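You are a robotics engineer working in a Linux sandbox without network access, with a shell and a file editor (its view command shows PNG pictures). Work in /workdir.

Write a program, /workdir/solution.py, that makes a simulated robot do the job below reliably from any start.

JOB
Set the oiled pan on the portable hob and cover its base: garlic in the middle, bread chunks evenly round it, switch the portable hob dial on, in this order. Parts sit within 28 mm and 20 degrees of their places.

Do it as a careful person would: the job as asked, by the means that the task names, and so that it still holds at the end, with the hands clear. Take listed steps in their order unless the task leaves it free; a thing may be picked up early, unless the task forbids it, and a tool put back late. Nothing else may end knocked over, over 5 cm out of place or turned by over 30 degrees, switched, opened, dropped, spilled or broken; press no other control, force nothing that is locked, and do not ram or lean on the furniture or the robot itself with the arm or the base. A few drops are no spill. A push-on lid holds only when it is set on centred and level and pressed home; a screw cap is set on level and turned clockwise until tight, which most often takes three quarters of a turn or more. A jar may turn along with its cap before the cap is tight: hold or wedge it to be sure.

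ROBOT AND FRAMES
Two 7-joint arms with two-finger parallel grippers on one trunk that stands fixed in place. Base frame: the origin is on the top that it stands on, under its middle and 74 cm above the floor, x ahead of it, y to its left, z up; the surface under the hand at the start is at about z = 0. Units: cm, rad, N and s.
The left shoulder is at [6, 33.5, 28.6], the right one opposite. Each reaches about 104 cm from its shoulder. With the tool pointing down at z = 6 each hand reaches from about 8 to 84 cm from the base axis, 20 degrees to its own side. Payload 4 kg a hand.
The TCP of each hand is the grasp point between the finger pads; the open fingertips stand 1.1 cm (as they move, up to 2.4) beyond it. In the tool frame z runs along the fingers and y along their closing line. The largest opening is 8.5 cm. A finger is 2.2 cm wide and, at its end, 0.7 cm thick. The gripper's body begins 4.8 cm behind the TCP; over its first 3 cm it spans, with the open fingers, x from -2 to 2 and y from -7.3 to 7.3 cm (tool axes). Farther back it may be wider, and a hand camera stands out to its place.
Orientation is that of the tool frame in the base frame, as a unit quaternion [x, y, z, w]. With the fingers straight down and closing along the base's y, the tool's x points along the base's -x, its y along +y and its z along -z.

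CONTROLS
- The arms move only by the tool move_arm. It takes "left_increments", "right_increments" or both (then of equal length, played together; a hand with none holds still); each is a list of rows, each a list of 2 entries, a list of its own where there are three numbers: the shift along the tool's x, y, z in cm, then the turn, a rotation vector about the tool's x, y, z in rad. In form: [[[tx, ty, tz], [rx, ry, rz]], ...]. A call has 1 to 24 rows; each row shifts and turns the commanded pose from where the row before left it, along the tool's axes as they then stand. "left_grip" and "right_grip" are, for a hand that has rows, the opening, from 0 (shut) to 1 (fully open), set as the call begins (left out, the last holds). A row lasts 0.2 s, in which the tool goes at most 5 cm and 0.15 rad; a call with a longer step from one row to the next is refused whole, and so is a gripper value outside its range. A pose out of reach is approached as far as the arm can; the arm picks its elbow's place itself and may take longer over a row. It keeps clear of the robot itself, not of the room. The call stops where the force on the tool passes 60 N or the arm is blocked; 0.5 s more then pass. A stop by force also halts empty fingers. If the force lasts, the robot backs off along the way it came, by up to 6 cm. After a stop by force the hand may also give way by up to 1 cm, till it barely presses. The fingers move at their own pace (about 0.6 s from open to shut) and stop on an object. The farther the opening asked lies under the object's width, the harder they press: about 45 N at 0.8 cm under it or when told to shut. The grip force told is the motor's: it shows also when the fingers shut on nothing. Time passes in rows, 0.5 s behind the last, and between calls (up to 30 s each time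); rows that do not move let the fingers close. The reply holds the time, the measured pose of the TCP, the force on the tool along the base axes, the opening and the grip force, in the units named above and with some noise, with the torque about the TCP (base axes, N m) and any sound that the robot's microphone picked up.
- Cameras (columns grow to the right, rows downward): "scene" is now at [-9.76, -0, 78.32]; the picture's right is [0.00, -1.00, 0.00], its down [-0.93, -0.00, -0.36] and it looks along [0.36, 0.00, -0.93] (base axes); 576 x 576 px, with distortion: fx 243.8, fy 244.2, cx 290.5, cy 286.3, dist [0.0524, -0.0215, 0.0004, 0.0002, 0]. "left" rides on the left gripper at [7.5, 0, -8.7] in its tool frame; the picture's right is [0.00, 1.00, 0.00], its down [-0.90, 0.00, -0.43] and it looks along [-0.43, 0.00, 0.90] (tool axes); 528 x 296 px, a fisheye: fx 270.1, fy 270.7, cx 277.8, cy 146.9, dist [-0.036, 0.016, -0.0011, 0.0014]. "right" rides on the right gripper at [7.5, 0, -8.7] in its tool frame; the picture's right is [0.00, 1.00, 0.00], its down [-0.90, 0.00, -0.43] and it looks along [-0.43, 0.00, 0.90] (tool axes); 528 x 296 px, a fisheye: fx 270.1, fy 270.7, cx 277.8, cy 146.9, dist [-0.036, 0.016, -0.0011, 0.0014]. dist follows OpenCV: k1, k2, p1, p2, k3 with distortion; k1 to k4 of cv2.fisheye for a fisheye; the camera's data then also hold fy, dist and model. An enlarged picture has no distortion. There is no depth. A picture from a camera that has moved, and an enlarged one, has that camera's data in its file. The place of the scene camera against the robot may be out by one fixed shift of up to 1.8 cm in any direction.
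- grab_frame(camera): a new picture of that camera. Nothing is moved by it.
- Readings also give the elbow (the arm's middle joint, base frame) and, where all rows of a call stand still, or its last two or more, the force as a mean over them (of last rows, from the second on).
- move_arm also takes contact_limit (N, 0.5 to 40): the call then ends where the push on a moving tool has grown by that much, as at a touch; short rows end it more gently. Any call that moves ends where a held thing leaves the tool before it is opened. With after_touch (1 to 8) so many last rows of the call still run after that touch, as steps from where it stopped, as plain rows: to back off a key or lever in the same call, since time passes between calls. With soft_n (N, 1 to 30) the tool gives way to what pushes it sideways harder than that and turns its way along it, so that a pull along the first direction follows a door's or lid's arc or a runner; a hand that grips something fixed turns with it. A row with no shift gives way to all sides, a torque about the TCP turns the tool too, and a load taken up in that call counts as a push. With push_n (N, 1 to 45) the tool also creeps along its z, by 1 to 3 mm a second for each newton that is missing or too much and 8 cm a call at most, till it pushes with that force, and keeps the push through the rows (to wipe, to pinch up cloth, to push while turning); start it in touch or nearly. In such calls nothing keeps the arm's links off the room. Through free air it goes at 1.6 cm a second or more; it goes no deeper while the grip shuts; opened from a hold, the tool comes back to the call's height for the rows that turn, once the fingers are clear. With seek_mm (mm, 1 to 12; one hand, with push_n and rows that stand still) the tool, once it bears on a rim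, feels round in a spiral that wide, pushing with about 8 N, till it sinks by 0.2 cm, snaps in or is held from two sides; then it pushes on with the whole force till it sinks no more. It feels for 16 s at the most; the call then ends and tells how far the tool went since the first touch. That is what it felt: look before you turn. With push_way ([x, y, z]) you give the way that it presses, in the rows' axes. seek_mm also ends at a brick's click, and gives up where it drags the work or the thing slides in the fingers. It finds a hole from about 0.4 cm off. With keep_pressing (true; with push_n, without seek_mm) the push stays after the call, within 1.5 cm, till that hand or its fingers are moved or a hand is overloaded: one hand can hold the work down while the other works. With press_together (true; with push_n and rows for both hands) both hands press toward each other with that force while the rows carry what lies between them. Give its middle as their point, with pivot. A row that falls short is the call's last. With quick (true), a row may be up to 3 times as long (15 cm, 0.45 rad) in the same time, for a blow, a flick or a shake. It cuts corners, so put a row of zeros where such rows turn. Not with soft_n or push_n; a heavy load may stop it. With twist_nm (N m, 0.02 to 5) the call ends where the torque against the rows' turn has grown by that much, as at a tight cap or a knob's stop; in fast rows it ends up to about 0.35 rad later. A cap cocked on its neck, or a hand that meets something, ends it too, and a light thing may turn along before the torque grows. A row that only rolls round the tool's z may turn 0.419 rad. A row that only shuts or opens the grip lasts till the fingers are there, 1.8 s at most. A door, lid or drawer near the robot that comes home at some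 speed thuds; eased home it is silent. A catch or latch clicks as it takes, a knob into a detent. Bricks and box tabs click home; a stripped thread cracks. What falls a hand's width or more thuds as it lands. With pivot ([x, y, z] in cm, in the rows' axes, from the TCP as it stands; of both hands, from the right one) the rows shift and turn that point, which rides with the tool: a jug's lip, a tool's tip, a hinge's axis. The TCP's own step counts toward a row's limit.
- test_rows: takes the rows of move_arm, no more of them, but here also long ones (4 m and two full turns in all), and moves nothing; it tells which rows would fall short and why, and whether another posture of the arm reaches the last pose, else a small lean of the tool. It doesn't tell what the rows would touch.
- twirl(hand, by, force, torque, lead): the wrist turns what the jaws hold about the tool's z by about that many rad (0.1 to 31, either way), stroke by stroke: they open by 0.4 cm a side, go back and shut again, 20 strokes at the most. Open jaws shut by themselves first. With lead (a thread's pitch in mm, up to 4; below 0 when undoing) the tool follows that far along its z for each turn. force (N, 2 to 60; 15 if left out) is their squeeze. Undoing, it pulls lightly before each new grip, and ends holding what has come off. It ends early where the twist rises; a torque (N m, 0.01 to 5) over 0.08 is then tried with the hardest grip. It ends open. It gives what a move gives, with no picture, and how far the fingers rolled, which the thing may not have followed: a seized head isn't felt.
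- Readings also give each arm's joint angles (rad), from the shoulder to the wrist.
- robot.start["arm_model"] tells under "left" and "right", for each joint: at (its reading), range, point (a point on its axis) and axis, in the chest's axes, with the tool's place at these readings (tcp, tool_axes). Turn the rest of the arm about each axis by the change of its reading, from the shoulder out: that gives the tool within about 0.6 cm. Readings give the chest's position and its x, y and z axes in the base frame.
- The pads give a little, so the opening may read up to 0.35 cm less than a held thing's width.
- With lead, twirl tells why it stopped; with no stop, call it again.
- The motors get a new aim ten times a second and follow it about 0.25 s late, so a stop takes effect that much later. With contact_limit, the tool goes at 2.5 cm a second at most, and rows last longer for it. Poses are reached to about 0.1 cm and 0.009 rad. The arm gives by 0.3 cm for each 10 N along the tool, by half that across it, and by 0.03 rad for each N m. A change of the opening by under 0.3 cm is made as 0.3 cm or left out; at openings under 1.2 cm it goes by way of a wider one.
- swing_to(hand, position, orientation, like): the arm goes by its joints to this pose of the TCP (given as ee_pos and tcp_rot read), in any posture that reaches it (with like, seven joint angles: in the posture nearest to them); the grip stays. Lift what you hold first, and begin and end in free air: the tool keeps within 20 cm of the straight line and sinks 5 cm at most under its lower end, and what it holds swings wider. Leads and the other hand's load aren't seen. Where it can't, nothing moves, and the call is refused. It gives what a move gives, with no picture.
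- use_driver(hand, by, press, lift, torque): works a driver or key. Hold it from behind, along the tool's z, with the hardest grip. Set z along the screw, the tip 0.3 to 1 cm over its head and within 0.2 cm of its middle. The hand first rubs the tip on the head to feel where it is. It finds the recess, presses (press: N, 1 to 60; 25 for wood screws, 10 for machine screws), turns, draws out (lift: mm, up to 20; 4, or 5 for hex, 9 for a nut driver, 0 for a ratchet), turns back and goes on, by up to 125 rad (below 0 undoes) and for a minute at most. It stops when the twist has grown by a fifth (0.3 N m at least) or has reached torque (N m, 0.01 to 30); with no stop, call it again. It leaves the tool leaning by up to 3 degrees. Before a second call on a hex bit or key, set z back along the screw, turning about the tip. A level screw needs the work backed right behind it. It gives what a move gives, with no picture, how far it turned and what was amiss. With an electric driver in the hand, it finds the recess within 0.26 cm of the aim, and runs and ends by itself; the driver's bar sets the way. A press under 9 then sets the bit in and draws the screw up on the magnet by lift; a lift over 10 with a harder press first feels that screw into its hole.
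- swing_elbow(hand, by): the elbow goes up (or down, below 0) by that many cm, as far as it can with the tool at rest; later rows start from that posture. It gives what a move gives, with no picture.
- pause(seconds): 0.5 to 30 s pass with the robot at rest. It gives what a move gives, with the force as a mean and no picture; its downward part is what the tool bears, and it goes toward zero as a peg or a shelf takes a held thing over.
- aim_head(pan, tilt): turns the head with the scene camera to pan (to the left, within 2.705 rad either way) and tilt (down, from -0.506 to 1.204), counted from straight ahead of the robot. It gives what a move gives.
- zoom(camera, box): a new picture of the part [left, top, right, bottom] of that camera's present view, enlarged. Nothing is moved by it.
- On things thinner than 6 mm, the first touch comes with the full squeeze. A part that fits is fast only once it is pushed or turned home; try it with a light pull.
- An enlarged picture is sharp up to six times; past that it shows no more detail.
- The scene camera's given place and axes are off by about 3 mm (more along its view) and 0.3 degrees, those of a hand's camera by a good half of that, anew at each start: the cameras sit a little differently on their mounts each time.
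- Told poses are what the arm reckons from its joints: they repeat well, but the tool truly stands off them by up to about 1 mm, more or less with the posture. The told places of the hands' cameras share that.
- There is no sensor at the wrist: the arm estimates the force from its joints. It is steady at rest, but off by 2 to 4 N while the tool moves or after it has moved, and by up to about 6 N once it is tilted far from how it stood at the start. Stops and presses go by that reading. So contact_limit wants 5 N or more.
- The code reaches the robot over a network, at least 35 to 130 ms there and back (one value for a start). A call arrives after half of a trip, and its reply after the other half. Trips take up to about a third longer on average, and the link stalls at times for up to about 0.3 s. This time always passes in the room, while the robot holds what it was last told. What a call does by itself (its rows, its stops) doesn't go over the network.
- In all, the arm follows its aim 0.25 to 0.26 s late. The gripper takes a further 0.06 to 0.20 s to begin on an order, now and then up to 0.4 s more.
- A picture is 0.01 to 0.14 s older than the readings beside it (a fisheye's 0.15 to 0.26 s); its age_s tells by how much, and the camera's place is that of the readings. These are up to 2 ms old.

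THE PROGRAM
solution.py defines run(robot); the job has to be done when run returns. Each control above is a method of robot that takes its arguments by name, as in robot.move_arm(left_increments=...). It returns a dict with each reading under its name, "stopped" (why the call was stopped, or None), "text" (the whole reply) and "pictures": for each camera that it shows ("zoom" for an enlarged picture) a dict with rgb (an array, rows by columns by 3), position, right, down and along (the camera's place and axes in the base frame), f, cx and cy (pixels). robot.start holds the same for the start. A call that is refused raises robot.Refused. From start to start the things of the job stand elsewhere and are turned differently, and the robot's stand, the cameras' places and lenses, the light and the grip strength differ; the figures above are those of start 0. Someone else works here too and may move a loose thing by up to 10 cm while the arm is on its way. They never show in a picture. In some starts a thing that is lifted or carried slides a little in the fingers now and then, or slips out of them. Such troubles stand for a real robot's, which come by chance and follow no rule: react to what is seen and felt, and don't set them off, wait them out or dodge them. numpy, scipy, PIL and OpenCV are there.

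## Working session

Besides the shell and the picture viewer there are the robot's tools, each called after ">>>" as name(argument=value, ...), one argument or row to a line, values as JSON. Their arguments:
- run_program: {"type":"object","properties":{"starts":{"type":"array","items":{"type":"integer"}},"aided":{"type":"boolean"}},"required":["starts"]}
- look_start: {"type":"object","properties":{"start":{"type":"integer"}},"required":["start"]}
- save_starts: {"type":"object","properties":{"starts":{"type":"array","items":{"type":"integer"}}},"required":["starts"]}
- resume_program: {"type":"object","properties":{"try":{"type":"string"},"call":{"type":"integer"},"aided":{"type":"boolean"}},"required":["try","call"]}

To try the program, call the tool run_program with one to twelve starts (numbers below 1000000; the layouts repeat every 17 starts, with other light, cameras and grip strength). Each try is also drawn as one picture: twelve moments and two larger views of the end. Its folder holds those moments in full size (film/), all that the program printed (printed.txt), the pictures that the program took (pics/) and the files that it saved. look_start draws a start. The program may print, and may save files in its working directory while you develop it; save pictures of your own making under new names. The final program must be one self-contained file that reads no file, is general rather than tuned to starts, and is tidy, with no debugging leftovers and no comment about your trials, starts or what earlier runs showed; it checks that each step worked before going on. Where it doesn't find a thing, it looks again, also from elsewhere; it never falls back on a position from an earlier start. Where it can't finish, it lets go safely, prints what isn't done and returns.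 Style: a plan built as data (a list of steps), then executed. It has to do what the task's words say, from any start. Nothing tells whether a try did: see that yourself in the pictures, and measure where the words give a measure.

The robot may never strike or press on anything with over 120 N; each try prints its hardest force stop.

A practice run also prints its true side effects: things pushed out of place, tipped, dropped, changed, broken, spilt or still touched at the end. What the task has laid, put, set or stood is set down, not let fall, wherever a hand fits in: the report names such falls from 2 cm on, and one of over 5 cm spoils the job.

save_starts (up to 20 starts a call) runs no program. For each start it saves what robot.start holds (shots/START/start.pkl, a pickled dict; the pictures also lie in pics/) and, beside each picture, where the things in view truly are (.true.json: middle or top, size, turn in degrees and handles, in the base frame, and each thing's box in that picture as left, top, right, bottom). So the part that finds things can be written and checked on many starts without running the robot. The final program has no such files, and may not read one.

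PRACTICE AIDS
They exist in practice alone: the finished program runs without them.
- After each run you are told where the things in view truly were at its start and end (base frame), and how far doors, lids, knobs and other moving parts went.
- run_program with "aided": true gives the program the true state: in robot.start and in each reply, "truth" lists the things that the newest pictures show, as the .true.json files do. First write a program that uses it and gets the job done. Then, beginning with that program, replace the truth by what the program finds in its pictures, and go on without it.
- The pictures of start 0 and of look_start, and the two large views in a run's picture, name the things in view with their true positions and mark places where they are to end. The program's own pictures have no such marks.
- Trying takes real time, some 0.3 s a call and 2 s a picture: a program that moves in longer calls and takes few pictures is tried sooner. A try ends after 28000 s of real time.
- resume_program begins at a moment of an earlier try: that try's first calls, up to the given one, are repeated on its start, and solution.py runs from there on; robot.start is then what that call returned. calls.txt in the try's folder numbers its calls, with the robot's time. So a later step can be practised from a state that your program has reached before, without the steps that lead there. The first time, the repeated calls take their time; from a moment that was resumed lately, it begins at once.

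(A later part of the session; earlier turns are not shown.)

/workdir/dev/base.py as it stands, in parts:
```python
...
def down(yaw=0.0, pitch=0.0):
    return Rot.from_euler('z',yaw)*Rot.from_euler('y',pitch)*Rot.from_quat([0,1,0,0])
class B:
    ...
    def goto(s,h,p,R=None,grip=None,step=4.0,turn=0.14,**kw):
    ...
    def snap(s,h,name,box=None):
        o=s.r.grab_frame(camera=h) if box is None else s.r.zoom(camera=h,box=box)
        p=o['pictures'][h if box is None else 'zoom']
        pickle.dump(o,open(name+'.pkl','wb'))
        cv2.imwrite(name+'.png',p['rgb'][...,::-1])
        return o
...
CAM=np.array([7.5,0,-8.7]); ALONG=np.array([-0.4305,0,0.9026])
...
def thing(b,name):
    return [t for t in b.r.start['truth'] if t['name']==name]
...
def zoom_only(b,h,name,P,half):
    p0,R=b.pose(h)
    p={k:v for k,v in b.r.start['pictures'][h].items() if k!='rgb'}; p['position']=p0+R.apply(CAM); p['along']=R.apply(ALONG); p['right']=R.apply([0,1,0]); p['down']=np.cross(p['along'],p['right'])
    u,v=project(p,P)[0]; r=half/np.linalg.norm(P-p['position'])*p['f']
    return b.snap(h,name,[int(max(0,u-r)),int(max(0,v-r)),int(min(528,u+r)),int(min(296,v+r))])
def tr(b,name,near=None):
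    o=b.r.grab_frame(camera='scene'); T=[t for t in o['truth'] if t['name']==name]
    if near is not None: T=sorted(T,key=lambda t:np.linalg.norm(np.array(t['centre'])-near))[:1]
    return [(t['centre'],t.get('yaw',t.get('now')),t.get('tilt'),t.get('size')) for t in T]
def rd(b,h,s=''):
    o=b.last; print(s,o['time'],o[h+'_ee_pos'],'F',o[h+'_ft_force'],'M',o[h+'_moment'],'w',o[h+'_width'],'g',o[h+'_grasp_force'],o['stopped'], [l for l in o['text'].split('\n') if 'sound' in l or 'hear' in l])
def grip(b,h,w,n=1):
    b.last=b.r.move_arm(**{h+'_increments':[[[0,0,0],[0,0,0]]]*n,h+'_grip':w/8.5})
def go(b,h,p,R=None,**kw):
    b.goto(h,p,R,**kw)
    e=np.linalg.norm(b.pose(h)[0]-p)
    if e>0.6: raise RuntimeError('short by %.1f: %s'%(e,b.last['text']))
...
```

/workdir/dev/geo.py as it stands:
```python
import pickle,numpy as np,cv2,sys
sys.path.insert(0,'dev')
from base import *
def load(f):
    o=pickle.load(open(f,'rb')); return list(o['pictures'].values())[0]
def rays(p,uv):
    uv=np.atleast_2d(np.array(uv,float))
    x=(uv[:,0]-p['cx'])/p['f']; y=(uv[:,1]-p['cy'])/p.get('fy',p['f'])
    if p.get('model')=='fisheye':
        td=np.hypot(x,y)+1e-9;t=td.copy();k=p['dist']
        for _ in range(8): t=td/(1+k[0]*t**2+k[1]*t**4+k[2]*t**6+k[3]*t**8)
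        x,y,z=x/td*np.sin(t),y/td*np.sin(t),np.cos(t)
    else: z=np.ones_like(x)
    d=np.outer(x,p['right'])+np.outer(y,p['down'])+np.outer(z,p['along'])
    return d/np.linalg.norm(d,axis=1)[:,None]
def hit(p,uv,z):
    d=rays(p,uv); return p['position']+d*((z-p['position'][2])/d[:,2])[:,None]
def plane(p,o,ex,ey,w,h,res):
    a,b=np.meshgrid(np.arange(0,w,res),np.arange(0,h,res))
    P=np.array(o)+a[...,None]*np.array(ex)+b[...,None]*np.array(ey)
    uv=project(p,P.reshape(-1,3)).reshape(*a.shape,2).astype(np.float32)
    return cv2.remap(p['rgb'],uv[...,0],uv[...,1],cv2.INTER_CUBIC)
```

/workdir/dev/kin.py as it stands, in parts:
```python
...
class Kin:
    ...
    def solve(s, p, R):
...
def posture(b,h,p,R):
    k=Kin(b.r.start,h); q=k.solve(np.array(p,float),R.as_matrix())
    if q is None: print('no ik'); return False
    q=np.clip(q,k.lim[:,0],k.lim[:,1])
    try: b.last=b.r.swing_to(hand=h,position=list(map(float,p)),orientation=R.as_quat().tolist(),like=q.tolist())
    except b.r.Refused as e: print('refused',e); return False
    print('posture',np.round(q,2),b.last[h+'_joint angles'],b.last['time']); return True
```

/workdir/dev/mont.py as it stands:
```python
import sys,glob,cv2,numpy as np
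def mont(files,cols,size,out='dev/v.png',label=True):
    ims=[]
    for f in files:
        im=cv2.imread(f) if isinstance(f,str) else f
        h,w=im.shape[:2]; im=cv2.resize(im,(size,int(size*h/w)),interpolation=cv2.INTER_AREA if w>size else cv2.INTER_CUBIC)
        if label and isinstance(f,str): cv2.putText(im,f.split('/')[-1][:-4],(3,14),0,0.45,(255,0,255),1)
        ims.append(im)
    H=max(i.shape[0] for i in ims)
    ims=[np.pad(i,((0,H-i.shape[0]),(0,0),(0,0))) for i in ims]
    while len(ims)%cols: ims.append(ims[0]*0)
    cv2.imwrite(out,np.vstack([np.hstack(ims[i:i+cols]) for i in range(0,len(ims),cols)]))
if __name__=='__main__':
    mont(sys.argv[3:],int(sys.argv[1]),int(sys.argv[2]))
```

>>> run_program(
  starts=[4],
  aided=true,
)

```text
start 4: the program crashed; ended at 37 s after 15 calls; force stops 0; side effects: chunk broken; picture: runs/009_start4/film.png
truly, at the start (base frame, cm): oiled pan middle [38.0, 36.0, 3.3], turned 60.0 degrees; garlic clove middle [21.0, -17.0, 0.9], turned 97.0 degrees; bread chunk middle [37.9, -7.2, 3.1], turned -143.0 degrees; bread chunk middle [23.8, -36.4, 1.5], turned 83.0 degrees; bread chunk middle [33.5, -36.5, 1.5], turned -89.0 degrees; bread chunk middle [40.8, -35.8, 1.5], turned -124.0 degrees; bread chunk middle [36.5, -26.2, 3.1], turned -9.0 degrees; bread chunk middle [31.5, -18.2, 3.1], turned -38.0 degrees; bread chunk middle [44.9, -19.1, 3.1], turned 86.0 degrees; bread chunk middle [26.2, -7.2, 3.1], turned 169.0 degrees; portable hob dial middle [23.8, 1.9, 6.3], turned to 0.0 degrees (shut 0.0, open 90.0); leaflet middle [62.5, -26.0, 13.3], turned -91.0 degrees; bread board middle [37.2, -18.6, 0.8], turned -94.0 degrees
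truly, at the end (base frame, cm): oiled pan middle [38.0, 36.0, 3.3], turned 60.0 degrees; garlic clove middle [21.0, -17.0, 0.9], turned 97.0 degrees; bread chunk middle [37.3, -7.1, 2.9], turned -167.0 degrees; bread chunk middle [23.8, -36.4, 1.5], turned 83.0 degrees; bread chunk middle [33.5, -36.5, 1.5], turned -89.0 degrees; bread chunk middle [40.8, -35.8, 1.5], turned -124.0 degrees; bread chunk middle [36.6, -26.3, 3.1], turned -9.0 degrees; bread chunk middle [31.6, -18.2, 3.1], turned -38.0 degrees; bread chunk middle [45.0, -19.2, 3.1], turned 86.0 degrees; bread chunk middle [26.4, -7.3, 3.1], turned 169.0 degrees; portable hob dial middle [23.8, 1.9, 6.3], turned to 0.0 degrees (shut 0.0, open 90.0); bread board middle [37.4, -18.7, 0.8], turned -95.0 degrees; leaflet middle [62.5, -26.0, 13.3], turned -91.0 degrees
truly, parts that move: portable hob dial turns from 0 (shut) to 90 (open) degrees: 0 at the start, 0 to 0 on the way, 0 at the end
posture [-0.24 -0.03  0.    1.75  0.    1.42  0.24] [-0.293, -0.03, -0.052, 1.752, 0.0, 1.417, 0.244] 7.5
--- 3.5 0.4 [37.9, -7.2, 3.1] -143.0 [0.8 0.6 0. ]
posture [ 0.68  0.37  0.    1.8   0.    0.97 -0.03] [0.67, 0.368, -0.007, 1.799, 0.002, 0.977, -0.033] 15.4
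shut 22.6 [38.0, -7.17, 4.42] F [0.4, 0.6, 5.6] M [-0.07, -0.06, 0.01] w 3.92 g 3.2 None []
wait 24.2 [38.0, -7.17, 4.42] F [0.1, 0.8, 4.9] M [-0.1, -0.13, 0.01] w 3.92 g 3.3 None []
STOPPED stopped in row 3 (right hand): the held thing left the tool; the commanded pose is now the measured one
up 25.1 [37.89, -7.15, 7.05] F [1.4, 0.8, -0.6] M [-0.12, -0.01, -0.08] w 3.48 g 0.1 stopped in row 3 (right hand): the held thing left the tool; the commanded pose is now the measured one []
[([37.5, -7.0, 3.1], -165.0, 0, [4.7, 3.8, 3.0])]
later 30.8 [37.96, -7.16, 9.24] F [-0.3, 0.5, 1.3] M [-0.36, -0.09, -0.07] w 3.4 g 0.0 None []
[([37.5, -7.0, 3.1], -165.0, 0, [4.7, 3.8, 3.0])]
Traceback (most recent call last):
  File "solution.py", line 137, in run
    b.goto(h,g+[0,0,0.1],R,step=1.5); grip(b,h,5.2); go(b,h,g+[0,0,10],R); print(tr(b,'bread chunk',g))
                                                     ~~^^^^^^^^^^^^^^^^^^
  File "solution.py", line 72, in go
    if e>0.6: raise RuntimeError('short by %.1f: %s'%(e,b.last['text']))
              ^^^^^^^^^^^^^^^^^^^^^^^^^^^^^^^^^^^^^^^^^^^^^^^^^^^^^^^^^^
RuntimeError: short by 1.3: time: 36.8
left_ee_pos: [35.01, 39.98, 34.95]
left_tcp_rot: [1.0, -0.002, 0.001, -0.001]
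left_ft_force: [-0.9, -0.3, 1.3]
left_moment: [-0.03, 0.02, -0.11]
left_width: 8.53
left_grasp_force: 0.0
left_joint angles: [-0.293, -0.03, -0.052, 1.752, 0.0, 1.417, 0.244]
left_elbow: [4.6, 33.11, 70.6]
right_ee_pos: [37.7, -6.83, 13.05]
right_tcp_rot: [0.946, 0.323, -0.006, -0.005]
right_ft_force: [0.9, -0.5, 0.6]
right_moment: [0.07, -0.01, -0.09]
right_width: 5.2
right_grasp_force: 0.0
right_joint angles: [0.651, 0.471, -0.035, 1.881, 0.003, 0.799, -0.026]
right_elbow: [21.51, -21.9, 66.09]
right joints allow a turn about the tool's z of: [4.189, -4.189]
chest position: [-0.0, 0.0, 28.59]
chest axes: [[1.0, 0.0, 0.0], [0.0, 1.0, 0.0], [0.0, 0.0, 1.0]]
```

```bash
cd /workdir; d=$(ls -d runs/*_start4 | tail -1); echo $d; grep -v posture $d/printed.txt | sed -E 's/M \[[^]]*\]//; s/, \[4.7, 3.8, 3.0\]//' | cut -c1-140 | head -28;  python dev/mont.py 5 300 $d/after*.png $d/held*.png
```

```text
runs/009_start4
--- 3.5 0.4 [37.9, -7.2, 3.1] -143.0 [0.8 0.6 0. ]
shut 22.6 [38.0, -7.17, 4.42] F [0.4, 0.6, 5.6]  w 3.92 g 3.2 None []
wait 24.2 [38.0, -7.17, 4.42] F [0.1, 0.8, 4.9]  w 3.92 g 3.3 None []
STOPPED stopped in row 3 (right hand): the held thing left the tool; the commanded pose is now the measured one
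up 25.1 [37.89, -7.15, 7.05] F [1.4, 0.8, -0.6]  w 3.48 g 0.1 stopped in row 3 (right hand): the held thing left the tool; the commanded pos
[([37.5, -7.0, 3.1], -165.0, 0)]
later 30.8 [37.96, -7.16, 9.24] F [-0.3, 0.5, 1.3]  w 3.4 g 0.0 None []
[([37.5, -7.0, 3.1], -165.0, 0)]
Traceback (most recent call last):
  File "solution.py", line 137, in run
    b.goto(h,g+[0,0,0.1],R,step=1.5); grip(b,h,5.2); go(b,h,g+[0,0,10],R); print(tr(b,'bread chunk',g))
                                                     ~~^^^^^^^^^^^^^^^^^^
  File "solution.py", line 72, in go
    if e>0.6: raise RuntimeError('short by %.1f: %s'%(e,b.last['text']))
              ^^^^^^^^^^^^^^^^^^^^^^^^^^^^^^^^^^^^^^^^^^^^^^^^^^^^^^^^^^
RuntimeError: short by 1.3: time: 36.8
left_ee_pos: [35.01, 39.98, 34.95]
left_tcp_rot: [1.0, -0.002, 0.001, -0.001]
left_ft_force: [-0.9, -0.3, 1.3]
left_moment: [-0.03, 0.02, -0.11]
left_width: 8.53
left_grasp_force: 0.0
left_joint angles: [-0.293, -0.03, -0.052, 1.752, 0.0, 1.417, 0.244]
left_elbow: [4.6, 33.11, 70.6][ WARN:0@0.008] global loadsave.cpp:275 findDecoder imread_('runs/009_start4/after*.png'): can't open/read file: check file path/integrity
Traceback (most recent call last):
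  File "/workdir/dev/mont.py", line 14, in <module>
    mont(sys.argv[3:],int(sys.argv[1]),int(sys.argv[2]))
    ~~~~^^^^^^^^^^^^^^^^^^^^^^^^^^^^^^^^^^^^^^^^^^^^^^^^
  File "/workdir/dev/mont.py", line 6, in mont
    h,w=im.shape[:2]; im=cv2.resize(im,(size,int(size*h/w)),interpolation=cv2.INTER_AREA if w>size else cv2.INTER_CUBIC)
        ^^^^^^^^
AttributeError: 'NoneType' object has no attribute 'shape'
```

View /workdir/dev/v.png

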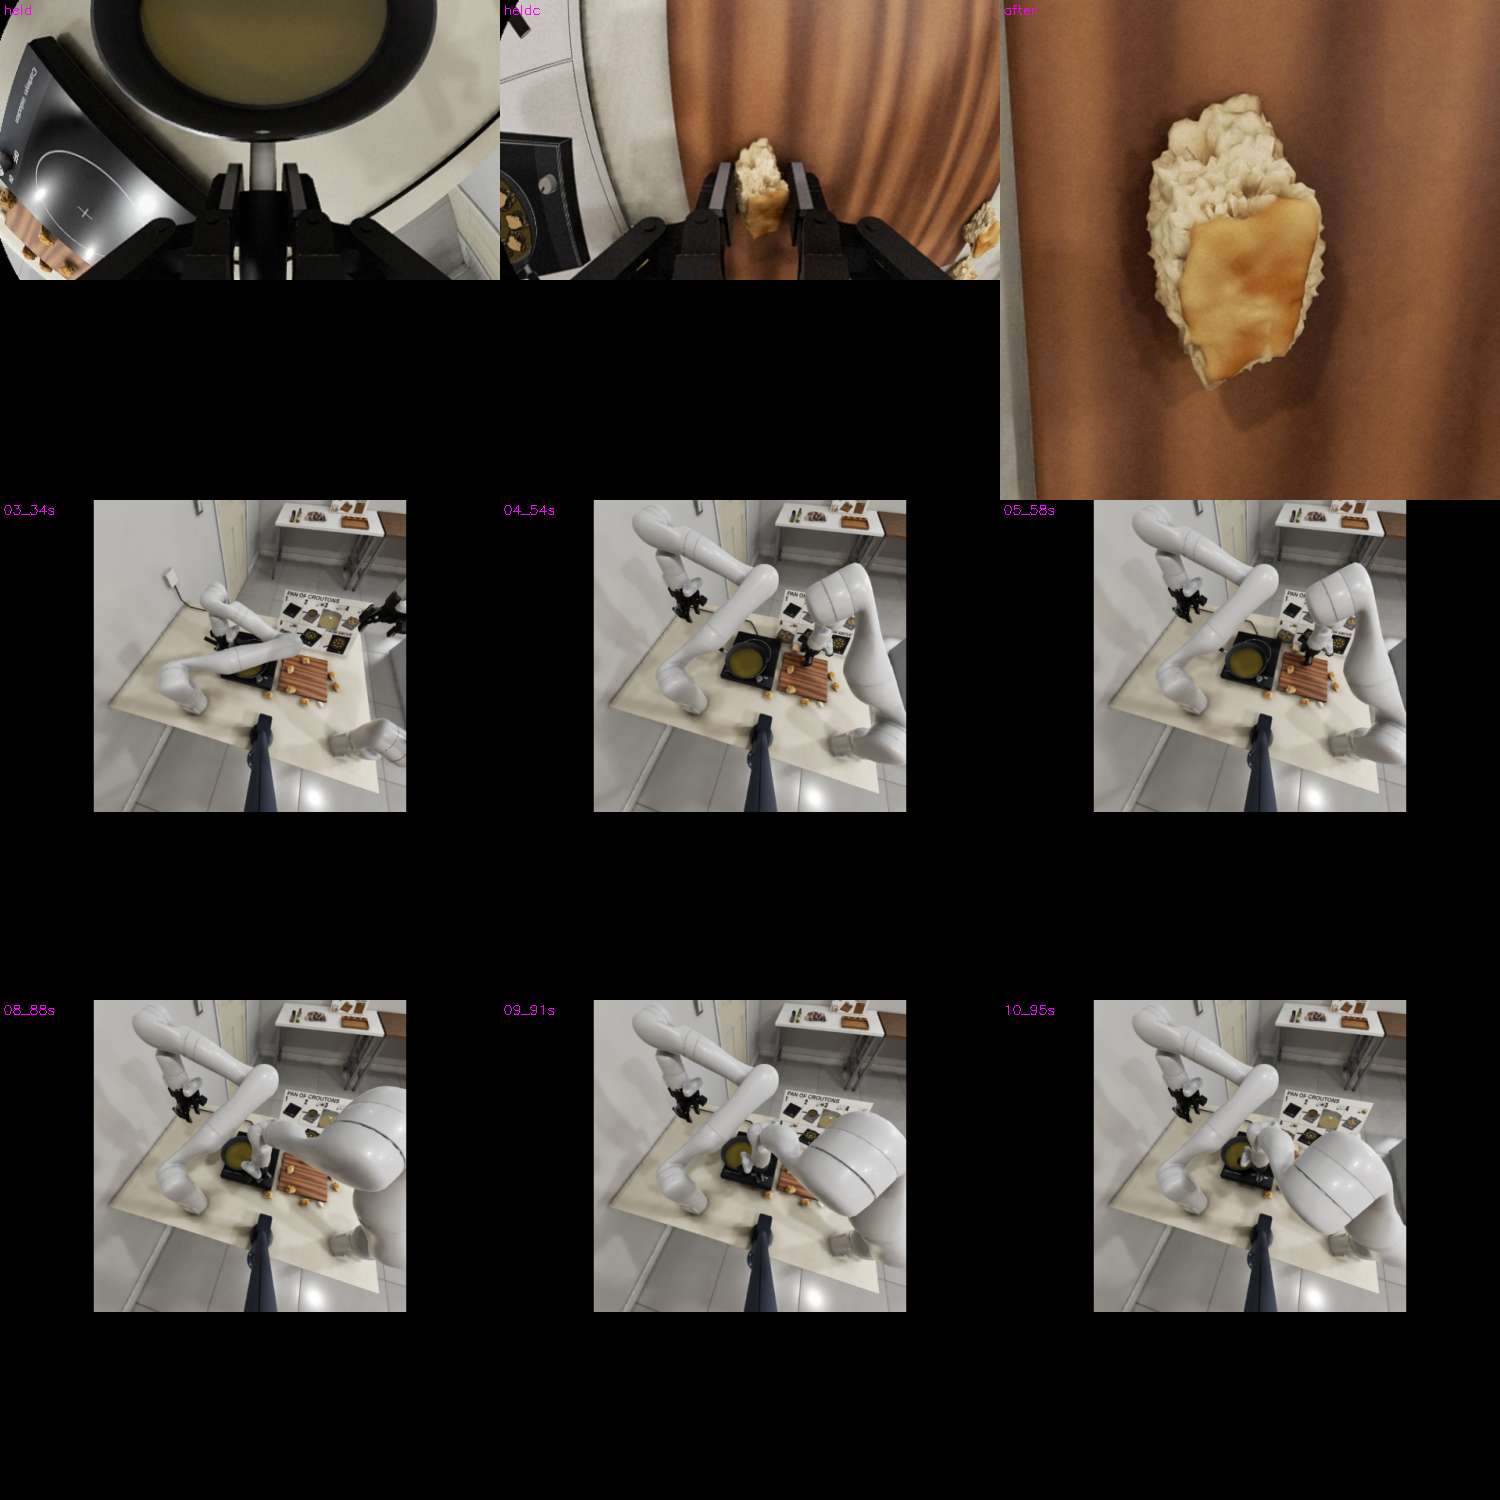

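```bash
cd /workdir
cat dev/base.py dev/kin.py > solution.py; cat >> solution.py <<'E'
def best(b,h,g,yaw):
    return min((down(yaw+k*np.pi) for k in (0,1)),key=lambda R:abs(Kin(b.r.start,h).solve(g,R.as_matrix())[6]))
def run(robot):
    b=B(robot); h='right'
    T=np.array([38,-18,25.])
    for nm,yaw,w in (('side',np.pi/2,4.4),('front',np.pi,8.5)):
        posture(b,'right',T,down(yaw)); grip(b,h,w)
        R=down(-np.pi/2,-1.05)
        if nm=='side': posture(b,'left',T+[0,32,4]-R.apply(CAM),R)
        b.last=robot.pause(seconds=0.5); zoom_only(b,'left',nm,T+[0,0,6],12)
    posture(b,'left',[35,40,35],down(np.pi))
    for near,w,tip in [((36.5,-26.2),3.5,0.4),((31.5,-18.2),3.2,0.4),((44.9,-19.1),3.3,1.3),((33.5,-36.5),3.0,1.3)]:
        C=min(thing(b,'bread chunk'),key=lambda t:np.linalg.norm(np.array(t['centre'][:2])-near))
        g=np.array(C['centre'])+[0,0,-1.5+2.35+tip]; R=best(b,h,g,np.radians(C['yaw']))
        print('---',w,tip,C['centre'],C['yaw'],np.round(R.apply([1,0,0]),2))
        posture(b,h,g+[0,0,15],R); go(b,h,g+[0,0,4],R,grip=5.2/8.5,step=3); go(b,h,g,R,step=1.5)
        grip(b,h,w); rd(b,h,'shut')
        b.goto(h,g+[0,0,5],R,step=1.5); rd(b,h,'up'); print(tr(b,'bread chunk',g+[0,0,3]))
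        b.goto(h,g+[-3,3,5],R,step=4); b.goto(h,g+[0,0,5],R,step=4); b.last=robot.pause(seconds=3); rd(b,h,'later'); t=tr(b,'bread chunk',g+[0,0,3]); print(t)
        b.snap(h,f'held{w}')
        if t[0][0][2]>C['centre'][2]+2: b.goto(h,g+[0,0,0.1],R,step=1.5)
        grip(b,h,5.2); b.goto(h,g+[0,0,10],R); print(tr(b,'bread chunk',g))
        zoom_only(b,h,f'after{w}',np.array(C['centre']),3.5)
E
```

```text
(no output)
```

>>> run_program(
  starts=[4],
  aided=true,
)

```text
start 4: the program ran to its end; ended at 120 s after 74 calls; force stops 0; side effects: none; picture: runs/010_start4/film.png
truly, at the start (base frame, cm): oiled pan middle [38.0, 36.0, 3.3], turned 60.0 degrees; garlic clove middle [21.0, -17.0, 0.9], turned 97.0 degrees; bread chunk middle [37.9, -7.2, 3.1], turned -143.0 degrees; bread chunk middle [23.8, -36.4, 1.5], turned 83.0 degrees; bread chunk middle [33.5, -36.5, 1.5], turned -89.0 degrees; bread chunk middle [40.8, -35.8, 1.5], turned -124.0 degrees; bread chunk middle [36.5, -26.2, 3.1], turned -9.0 degrees; bread chunk middle [31.5, -18.2, 3.1], turned -38.0 degrees; bread chunk middle [44.9, -19.1, 3.1], turned 86.0 degrees; bread chunk middle [26.2, -7.2, 3.1], turned 169.0 degrees; portable hob dial middle [23.8, 1.9, 6.3], turned to 0.0 degrees (shut 0.0, open 90.0); leaflet middle [62.5, -26.0, 13.3], turned -91.0 degrees; bread board middle [37.2, -18.6, 0.8], turned -94.0 degrees
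truly, at the end (base frame, cm): oiled pan middle [38.0, 36.0, 3.3], turned 60.0 degrees; garlic clove middle [21.0, -17.0, 0.9], turned 97.0 degrees; bread chunk middle [37.9, -7.2, 3.1], turned -143.0 degrees; bread chunk middle [23.8, -36.4, 1.5], turned 83.0 degrees; bread chunk middle [33.3, -36.5, 1.5], turned -86.0 degrees; bread chunk middle [40.8, -35.8, 1.5], turned -124.0 degrees; bread chunk middle [36.5, -26.3, 3.1], turned -9.0 degrees; bread chunk middle [31.4, -18.2, 3.1], turned -38.0 degrees; bread chunk middle [45.0, -19.0, 3.1], turned 87.0 degrees; bread chunk middle [26.2, -7.2, 3.1], turned 169.0 degrees; portable hob dial middle [23.8, 1.9, 6.3], turned to 0.0 degrees (shut 0.0, open 90.0); bread board middle [37.2, -18.6, 0.8], turned -94.0 degrees; leaflet middle [62.5, -26.0, 13.3], turned -91.0 degrees
truly, parts that move: portable hob dial turns from 0 (shut) to 90 (open) degrees: 0 at the start, 0 to 0 on the way, 0 at the end
, -0.456] 31.9
posture [-0.24 -0.03  0.    1.75  0.    1.42  0.24] [-0.117, -0.033, 0.122, 1.754, 0.0, 1.421, 0.241] 38.8
--- 3.5 0.4 [36.5, -26.2, 3.1] -9.0 [ 0.99 -0.16  0.  ]
posture [ 0.21  0.16  0.    2.09  0.    0.89 -0.37] [0.234, 0.164, 0.026, 2.089, -0.009, 0.892, -0.36] 40.3
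shut 43.9 [36.48, -26.2, 4.42] F [2.0, 0.0, -0.2] M [-0.16, 0.08, -0.08] w 3.52 g 0.7 None []
up 45.3 [36.48, -26.22, 9.3] F [1.3, -0.4, 0.5] M [-0.01, 0.11, -0.15] w 3.52 g 0.8 None []
[([36.5, -26.3, 8.0], -9.0, 0, [4.7, 3.8, 3.0])]
later 51.0 [36.48, -26.18, 9.29] F [0.8, -1.2, -1.3] M [0.04, -0.1, -0.03] w 3.52 g 1.2 None []
[([36.5, -26.3, 7.9], -9.0, 0, [4.7, 3.8, 3.0])]
[([36.5, -26.3, 3.1], -9.0, 0, [4.7, 3.8, 3.0])]
--- 3.2 0.4 [31.5, -18.2, 3.1] -38.0 [ 0.79 -0.62  0.  ]
posture [ 0.52  0.13  0.    2.14  0.    0.88 -1.18] [0.515, 0.122, -0.009, 2.138, 0.002, 0.878, -1.183] 58.4
shut 62.8 [31.5, -18.27, 4.46] F [0.6, 0.9, -0.2] M [-0.38, 0.0, -0.13] w 4.04 g 0.0 None []
up 64.2 [31.41, -18.22, 9.38] F [0.9, -0.4, -0.5] M [0.0, -0.01, -0.02] w 3.35 g 3.2 None []
[([31.3, -18.2, 8.0], -38.0, 0, [4.7, 3.8, 3.0])]
later 69.9 [31.5, -18.2, 9.34] F [-0.1, 0.0, -0.3] M [-0.22, -0.1, -0.1] w 3.35 g 2.4 None []
[([31.4, -18.2, 7.9], -38.0, 0, [4.7, 3.8, 3.0])]
[([31.4, -18.2, 3.1], -38.0, 0, [4.7, 3.8, 3.0])]
--- 3.3 1.3 [44.9, -19.1, 3.1] 86.0 [0.07 1.   0.  ]
posture [0.34 0.36 0.   1.78 0.   1.01 1.16] [0.311, 0.358, -0.044, 1.778, 0.021, 1.004, 1.134] 81.7
shut 85.3 [44.92, -19.11, 5.3] F [0.2, -0.4, 0.2] M [-0.08, -0.05, -0.08] w 3.32 g 0.8 None []
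up 86.7 [44.84, -19.16, 10.25] F [-1.2, 0.2, -0.4] M [0.01, -0.29, -0.13] w 3.32 g 0.8 None []
[([45.0, -19.1, 8.0], 87.0, 1, [4.7, 3.8, 3.0])]
later 92.4 [44.85, -19.09, 10.23] F [0.2, -0.3, 0.1] M [0.01, -0.01, -0.07] w 3.32 g 0.4 None []
[([45.0, -19.0, 8.0], 86.0, 0, [4.7, 3.8, 3.0])]
[([45.0, -19.0, 3.1], 87.0, 0, [4.7, 3.8, 3.0])]
--- 3.0 1.3 [33.5, -36.5, 1.5] -89.0 [ 0.02 -1.    0.  ]
posture [-0.13  0.1   0.    2.2   0.    0.85 -1.42] [-0.033, 0.098, 0.108, 2.199, -0.014, 0.846, -1.405] 105.0
shut 108.6 [33.5, -36.47, 3.7] F [1.2, -1.2, 1.6] M [0.15, 0.06, 0.15] w 3.08 g 5.5 None []
up 110.0 [33.47, -36.57, 8.63] F [-0.6, 0.2, -2.9] M [-0.1, -0.22, -0.13] w 3.04 g 3.8 None []
[([33.4, -36.6, 6.4], -87.0, 0, [4.7, 3.8, 3.0])]
later 115.7 [33.53, -36.51, 8.54] F [1.0, -0.5, 0.3] M [-0.11, 0.1, -0.02] w 3.04 g 4.5 None []
[([33.4, -36.5, 6.3], -87.0, 0, [4.7, 3.8, 3.0])]
[([33.3, -36.5, 1.5], -86.0, 0, [4.7, 3.8, 3.0])]
```

```bash
cd /workdir; d=$(ls -d runs/*_start4 | tail -1); echo $d; grep -v posture $d/printed.txt | sed -E 's/M \[[^]]*\]//; s/, \[4.7, 3.8, 3.0\]//' | cut -c1-120 | head -20;  python dev/mont.py 4 300 $d/after*.png $d/held*.png; ls $d
```

```text
runs/010_start4
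--- 3.5 0.4 [36.5, -26.2, 3.1] -9.0 [ 0.99 -0.16  0.  ]
shut 43.9 [36.48, -26.2, 4.42] F [2.0, 0.0, -0.2]  w 3.52 g 0.7 None []
up 45.3 [36.48, -26.22, 9.3] F [1.3, -0.4, 0.5]  w 3.52 g 0.8 None []
[([36.5, -26.3, 8.0], -9.0, 0)]
later 51.0 [36.48, -26.18, 9.29] F [0.8, -1.2, -1.3]  w 3.52 g 1.2 None []
[([36.5, -26.3, 7.9], -9.0, 0)]
[([36.5, -26.3, 3.1], -9.0, 0)]
--- 3.2 0.4 [31.5, -18.2, 3.1] -38.0 [ 0.79 -0.62  0.  ]
shut 62.8 [31.5, -18.27, 4.46] F [0.6, 0.9, -0.2]  w 4.04 g 0.0 None []
up 64.2 [31.41, -18.22, 9.38] F [0.9, -0.4, -0.5]  w 3.35 g 3.2 None []
[([31.3, -18.2, 8.0], -38.0, 0)]
later 69.9 [31.5, -18.2, 9.34] F [-0.1, 0.0, -0.3]  w 3.35 g 2.4 None []
[([31.4, -18.2, 7.9], -38.0, 0)]
[([31.4, -18.2, 3.1], -38.0, 0)]
--- 3.3 1.3 [44.9, -19.1, 3.1] 86.0 [0.07 1.   0.  ]
shut 85.3 [44.92, -19.11, 5.3] F [0.2, -0.4, 0.2]  w 3.32 g 0.8 None []
up 86.7 [44.84, -19.16, 10.25] F [-1.2, 0.2, -0.4]  w 3.32 g 0.8 None []
[([45.0, -19.1, 8.0], 87.0, 1)]
later 92.4 [44.85, -19.09, 10.23] F [0.2, -0.3, 0.1]  w 3.32 g 0.4 None []
[([45.0, -19.0, 8.0], 86.0, 0)]
after3.0.pkl
after3.0.png
after3.2.pkl
after3.2.png
after3.3.pkl
after3.3.png
after3.5.pkl
after3.5.png
calls.txt
film
film.png
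front.pkl
front.png
held3.0.pkl
held3.0.png
held3.2.pkl
held3.2.png
held3.3.pkl
held3.3.png
held3.5.pkl
held3.5.png
pics
printed.txt
side.pkl
side.png
solution.py
```

```bash
cd /workdir
cat > dev/t1.py <<'E'
from geo import *
ims=[]
for n in ['side','front']:
    o=pickle.load(open(f'runs/010_start4/{n}.pkl','rb')); p=o['pictures']['zoom']; T=np.array(o['right_ee_pos'])
    r=0.025
    im=plane(p,T+[-11,0,17],[1,0,0],[0,0,-1],22,21,r); im=(255*(im/255.)**0.55).astype(np.uint8)
    for x in range(-10,11,1): cv2.line(im,(int((x+11)/r),0),(int((x+11)/r),900),(255,0,0) if x%5==0 else (255,200,120)); cv2.putText(im,str(x),(int((x+11)/r),12),0,.4,(255,0,0))
    for z in range(-3,17): cv2.line(im,(0,int((17-z)/r)),(900,int((17-z)/r)),(255,0,0) if z%5==0 else (255,200,120)); cv2.putText(im,str(z),(0,int((17-z)/r)),0,.4,(255,0,0))
    ims.append(im); print(p['position']-T,o['right_width'])
cv2.imwrite('dev/v.png',np.hstack(ims)[...,::-1])
E
python dev/t1.py
```

```text
Traceback (most recent call last):
  File "/workdir/dev/t1.py", line 4, in <module>
    o=pickle.load(open(f'runs/010_start4/{n}.pkl','rb')); p=o['pictures']['zoom']; T=np.array(o['right_ee_pos'])
                                                                                              ~^^^^^^^^^^^^^^^^
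KeyError: 'right_ee_pos'
```

View /workdir/dev/v.png

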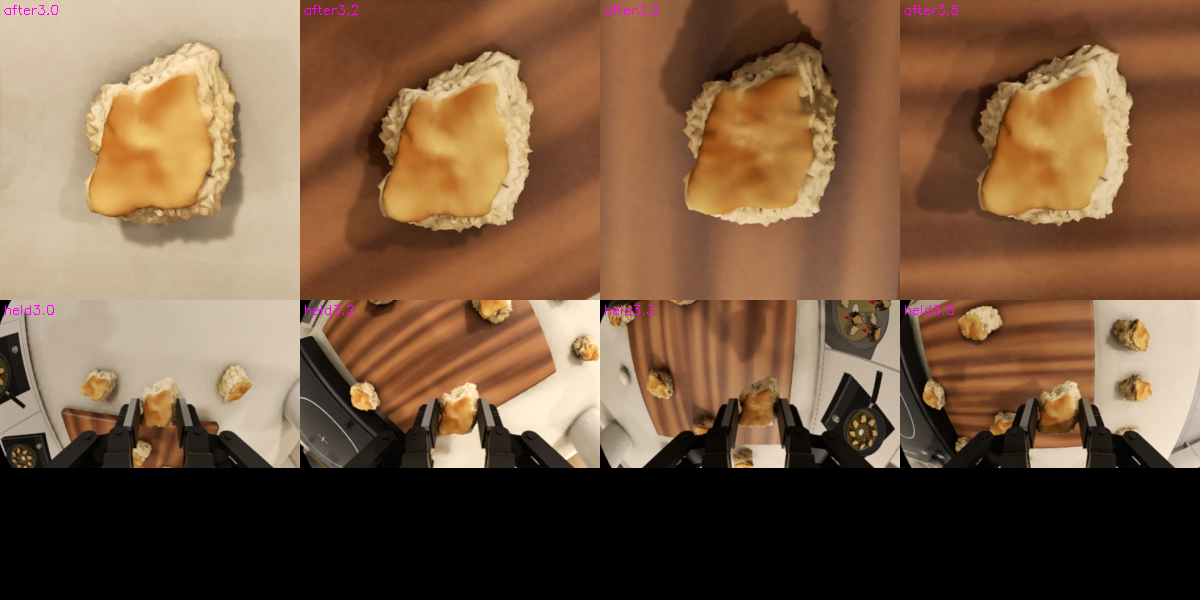

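```bash
cd /workdir; sed -i "s/T=np.array(o\['right_ee_pos'\])/T=np.array([38,-18,25.])/; s/,o\['right_width'\]//" dev/t1.py; rm dev/v.png; python dev/t1.py
```

```text
[-0.08 32.06  4.03]
[-0.08 32.06  4.03]
```

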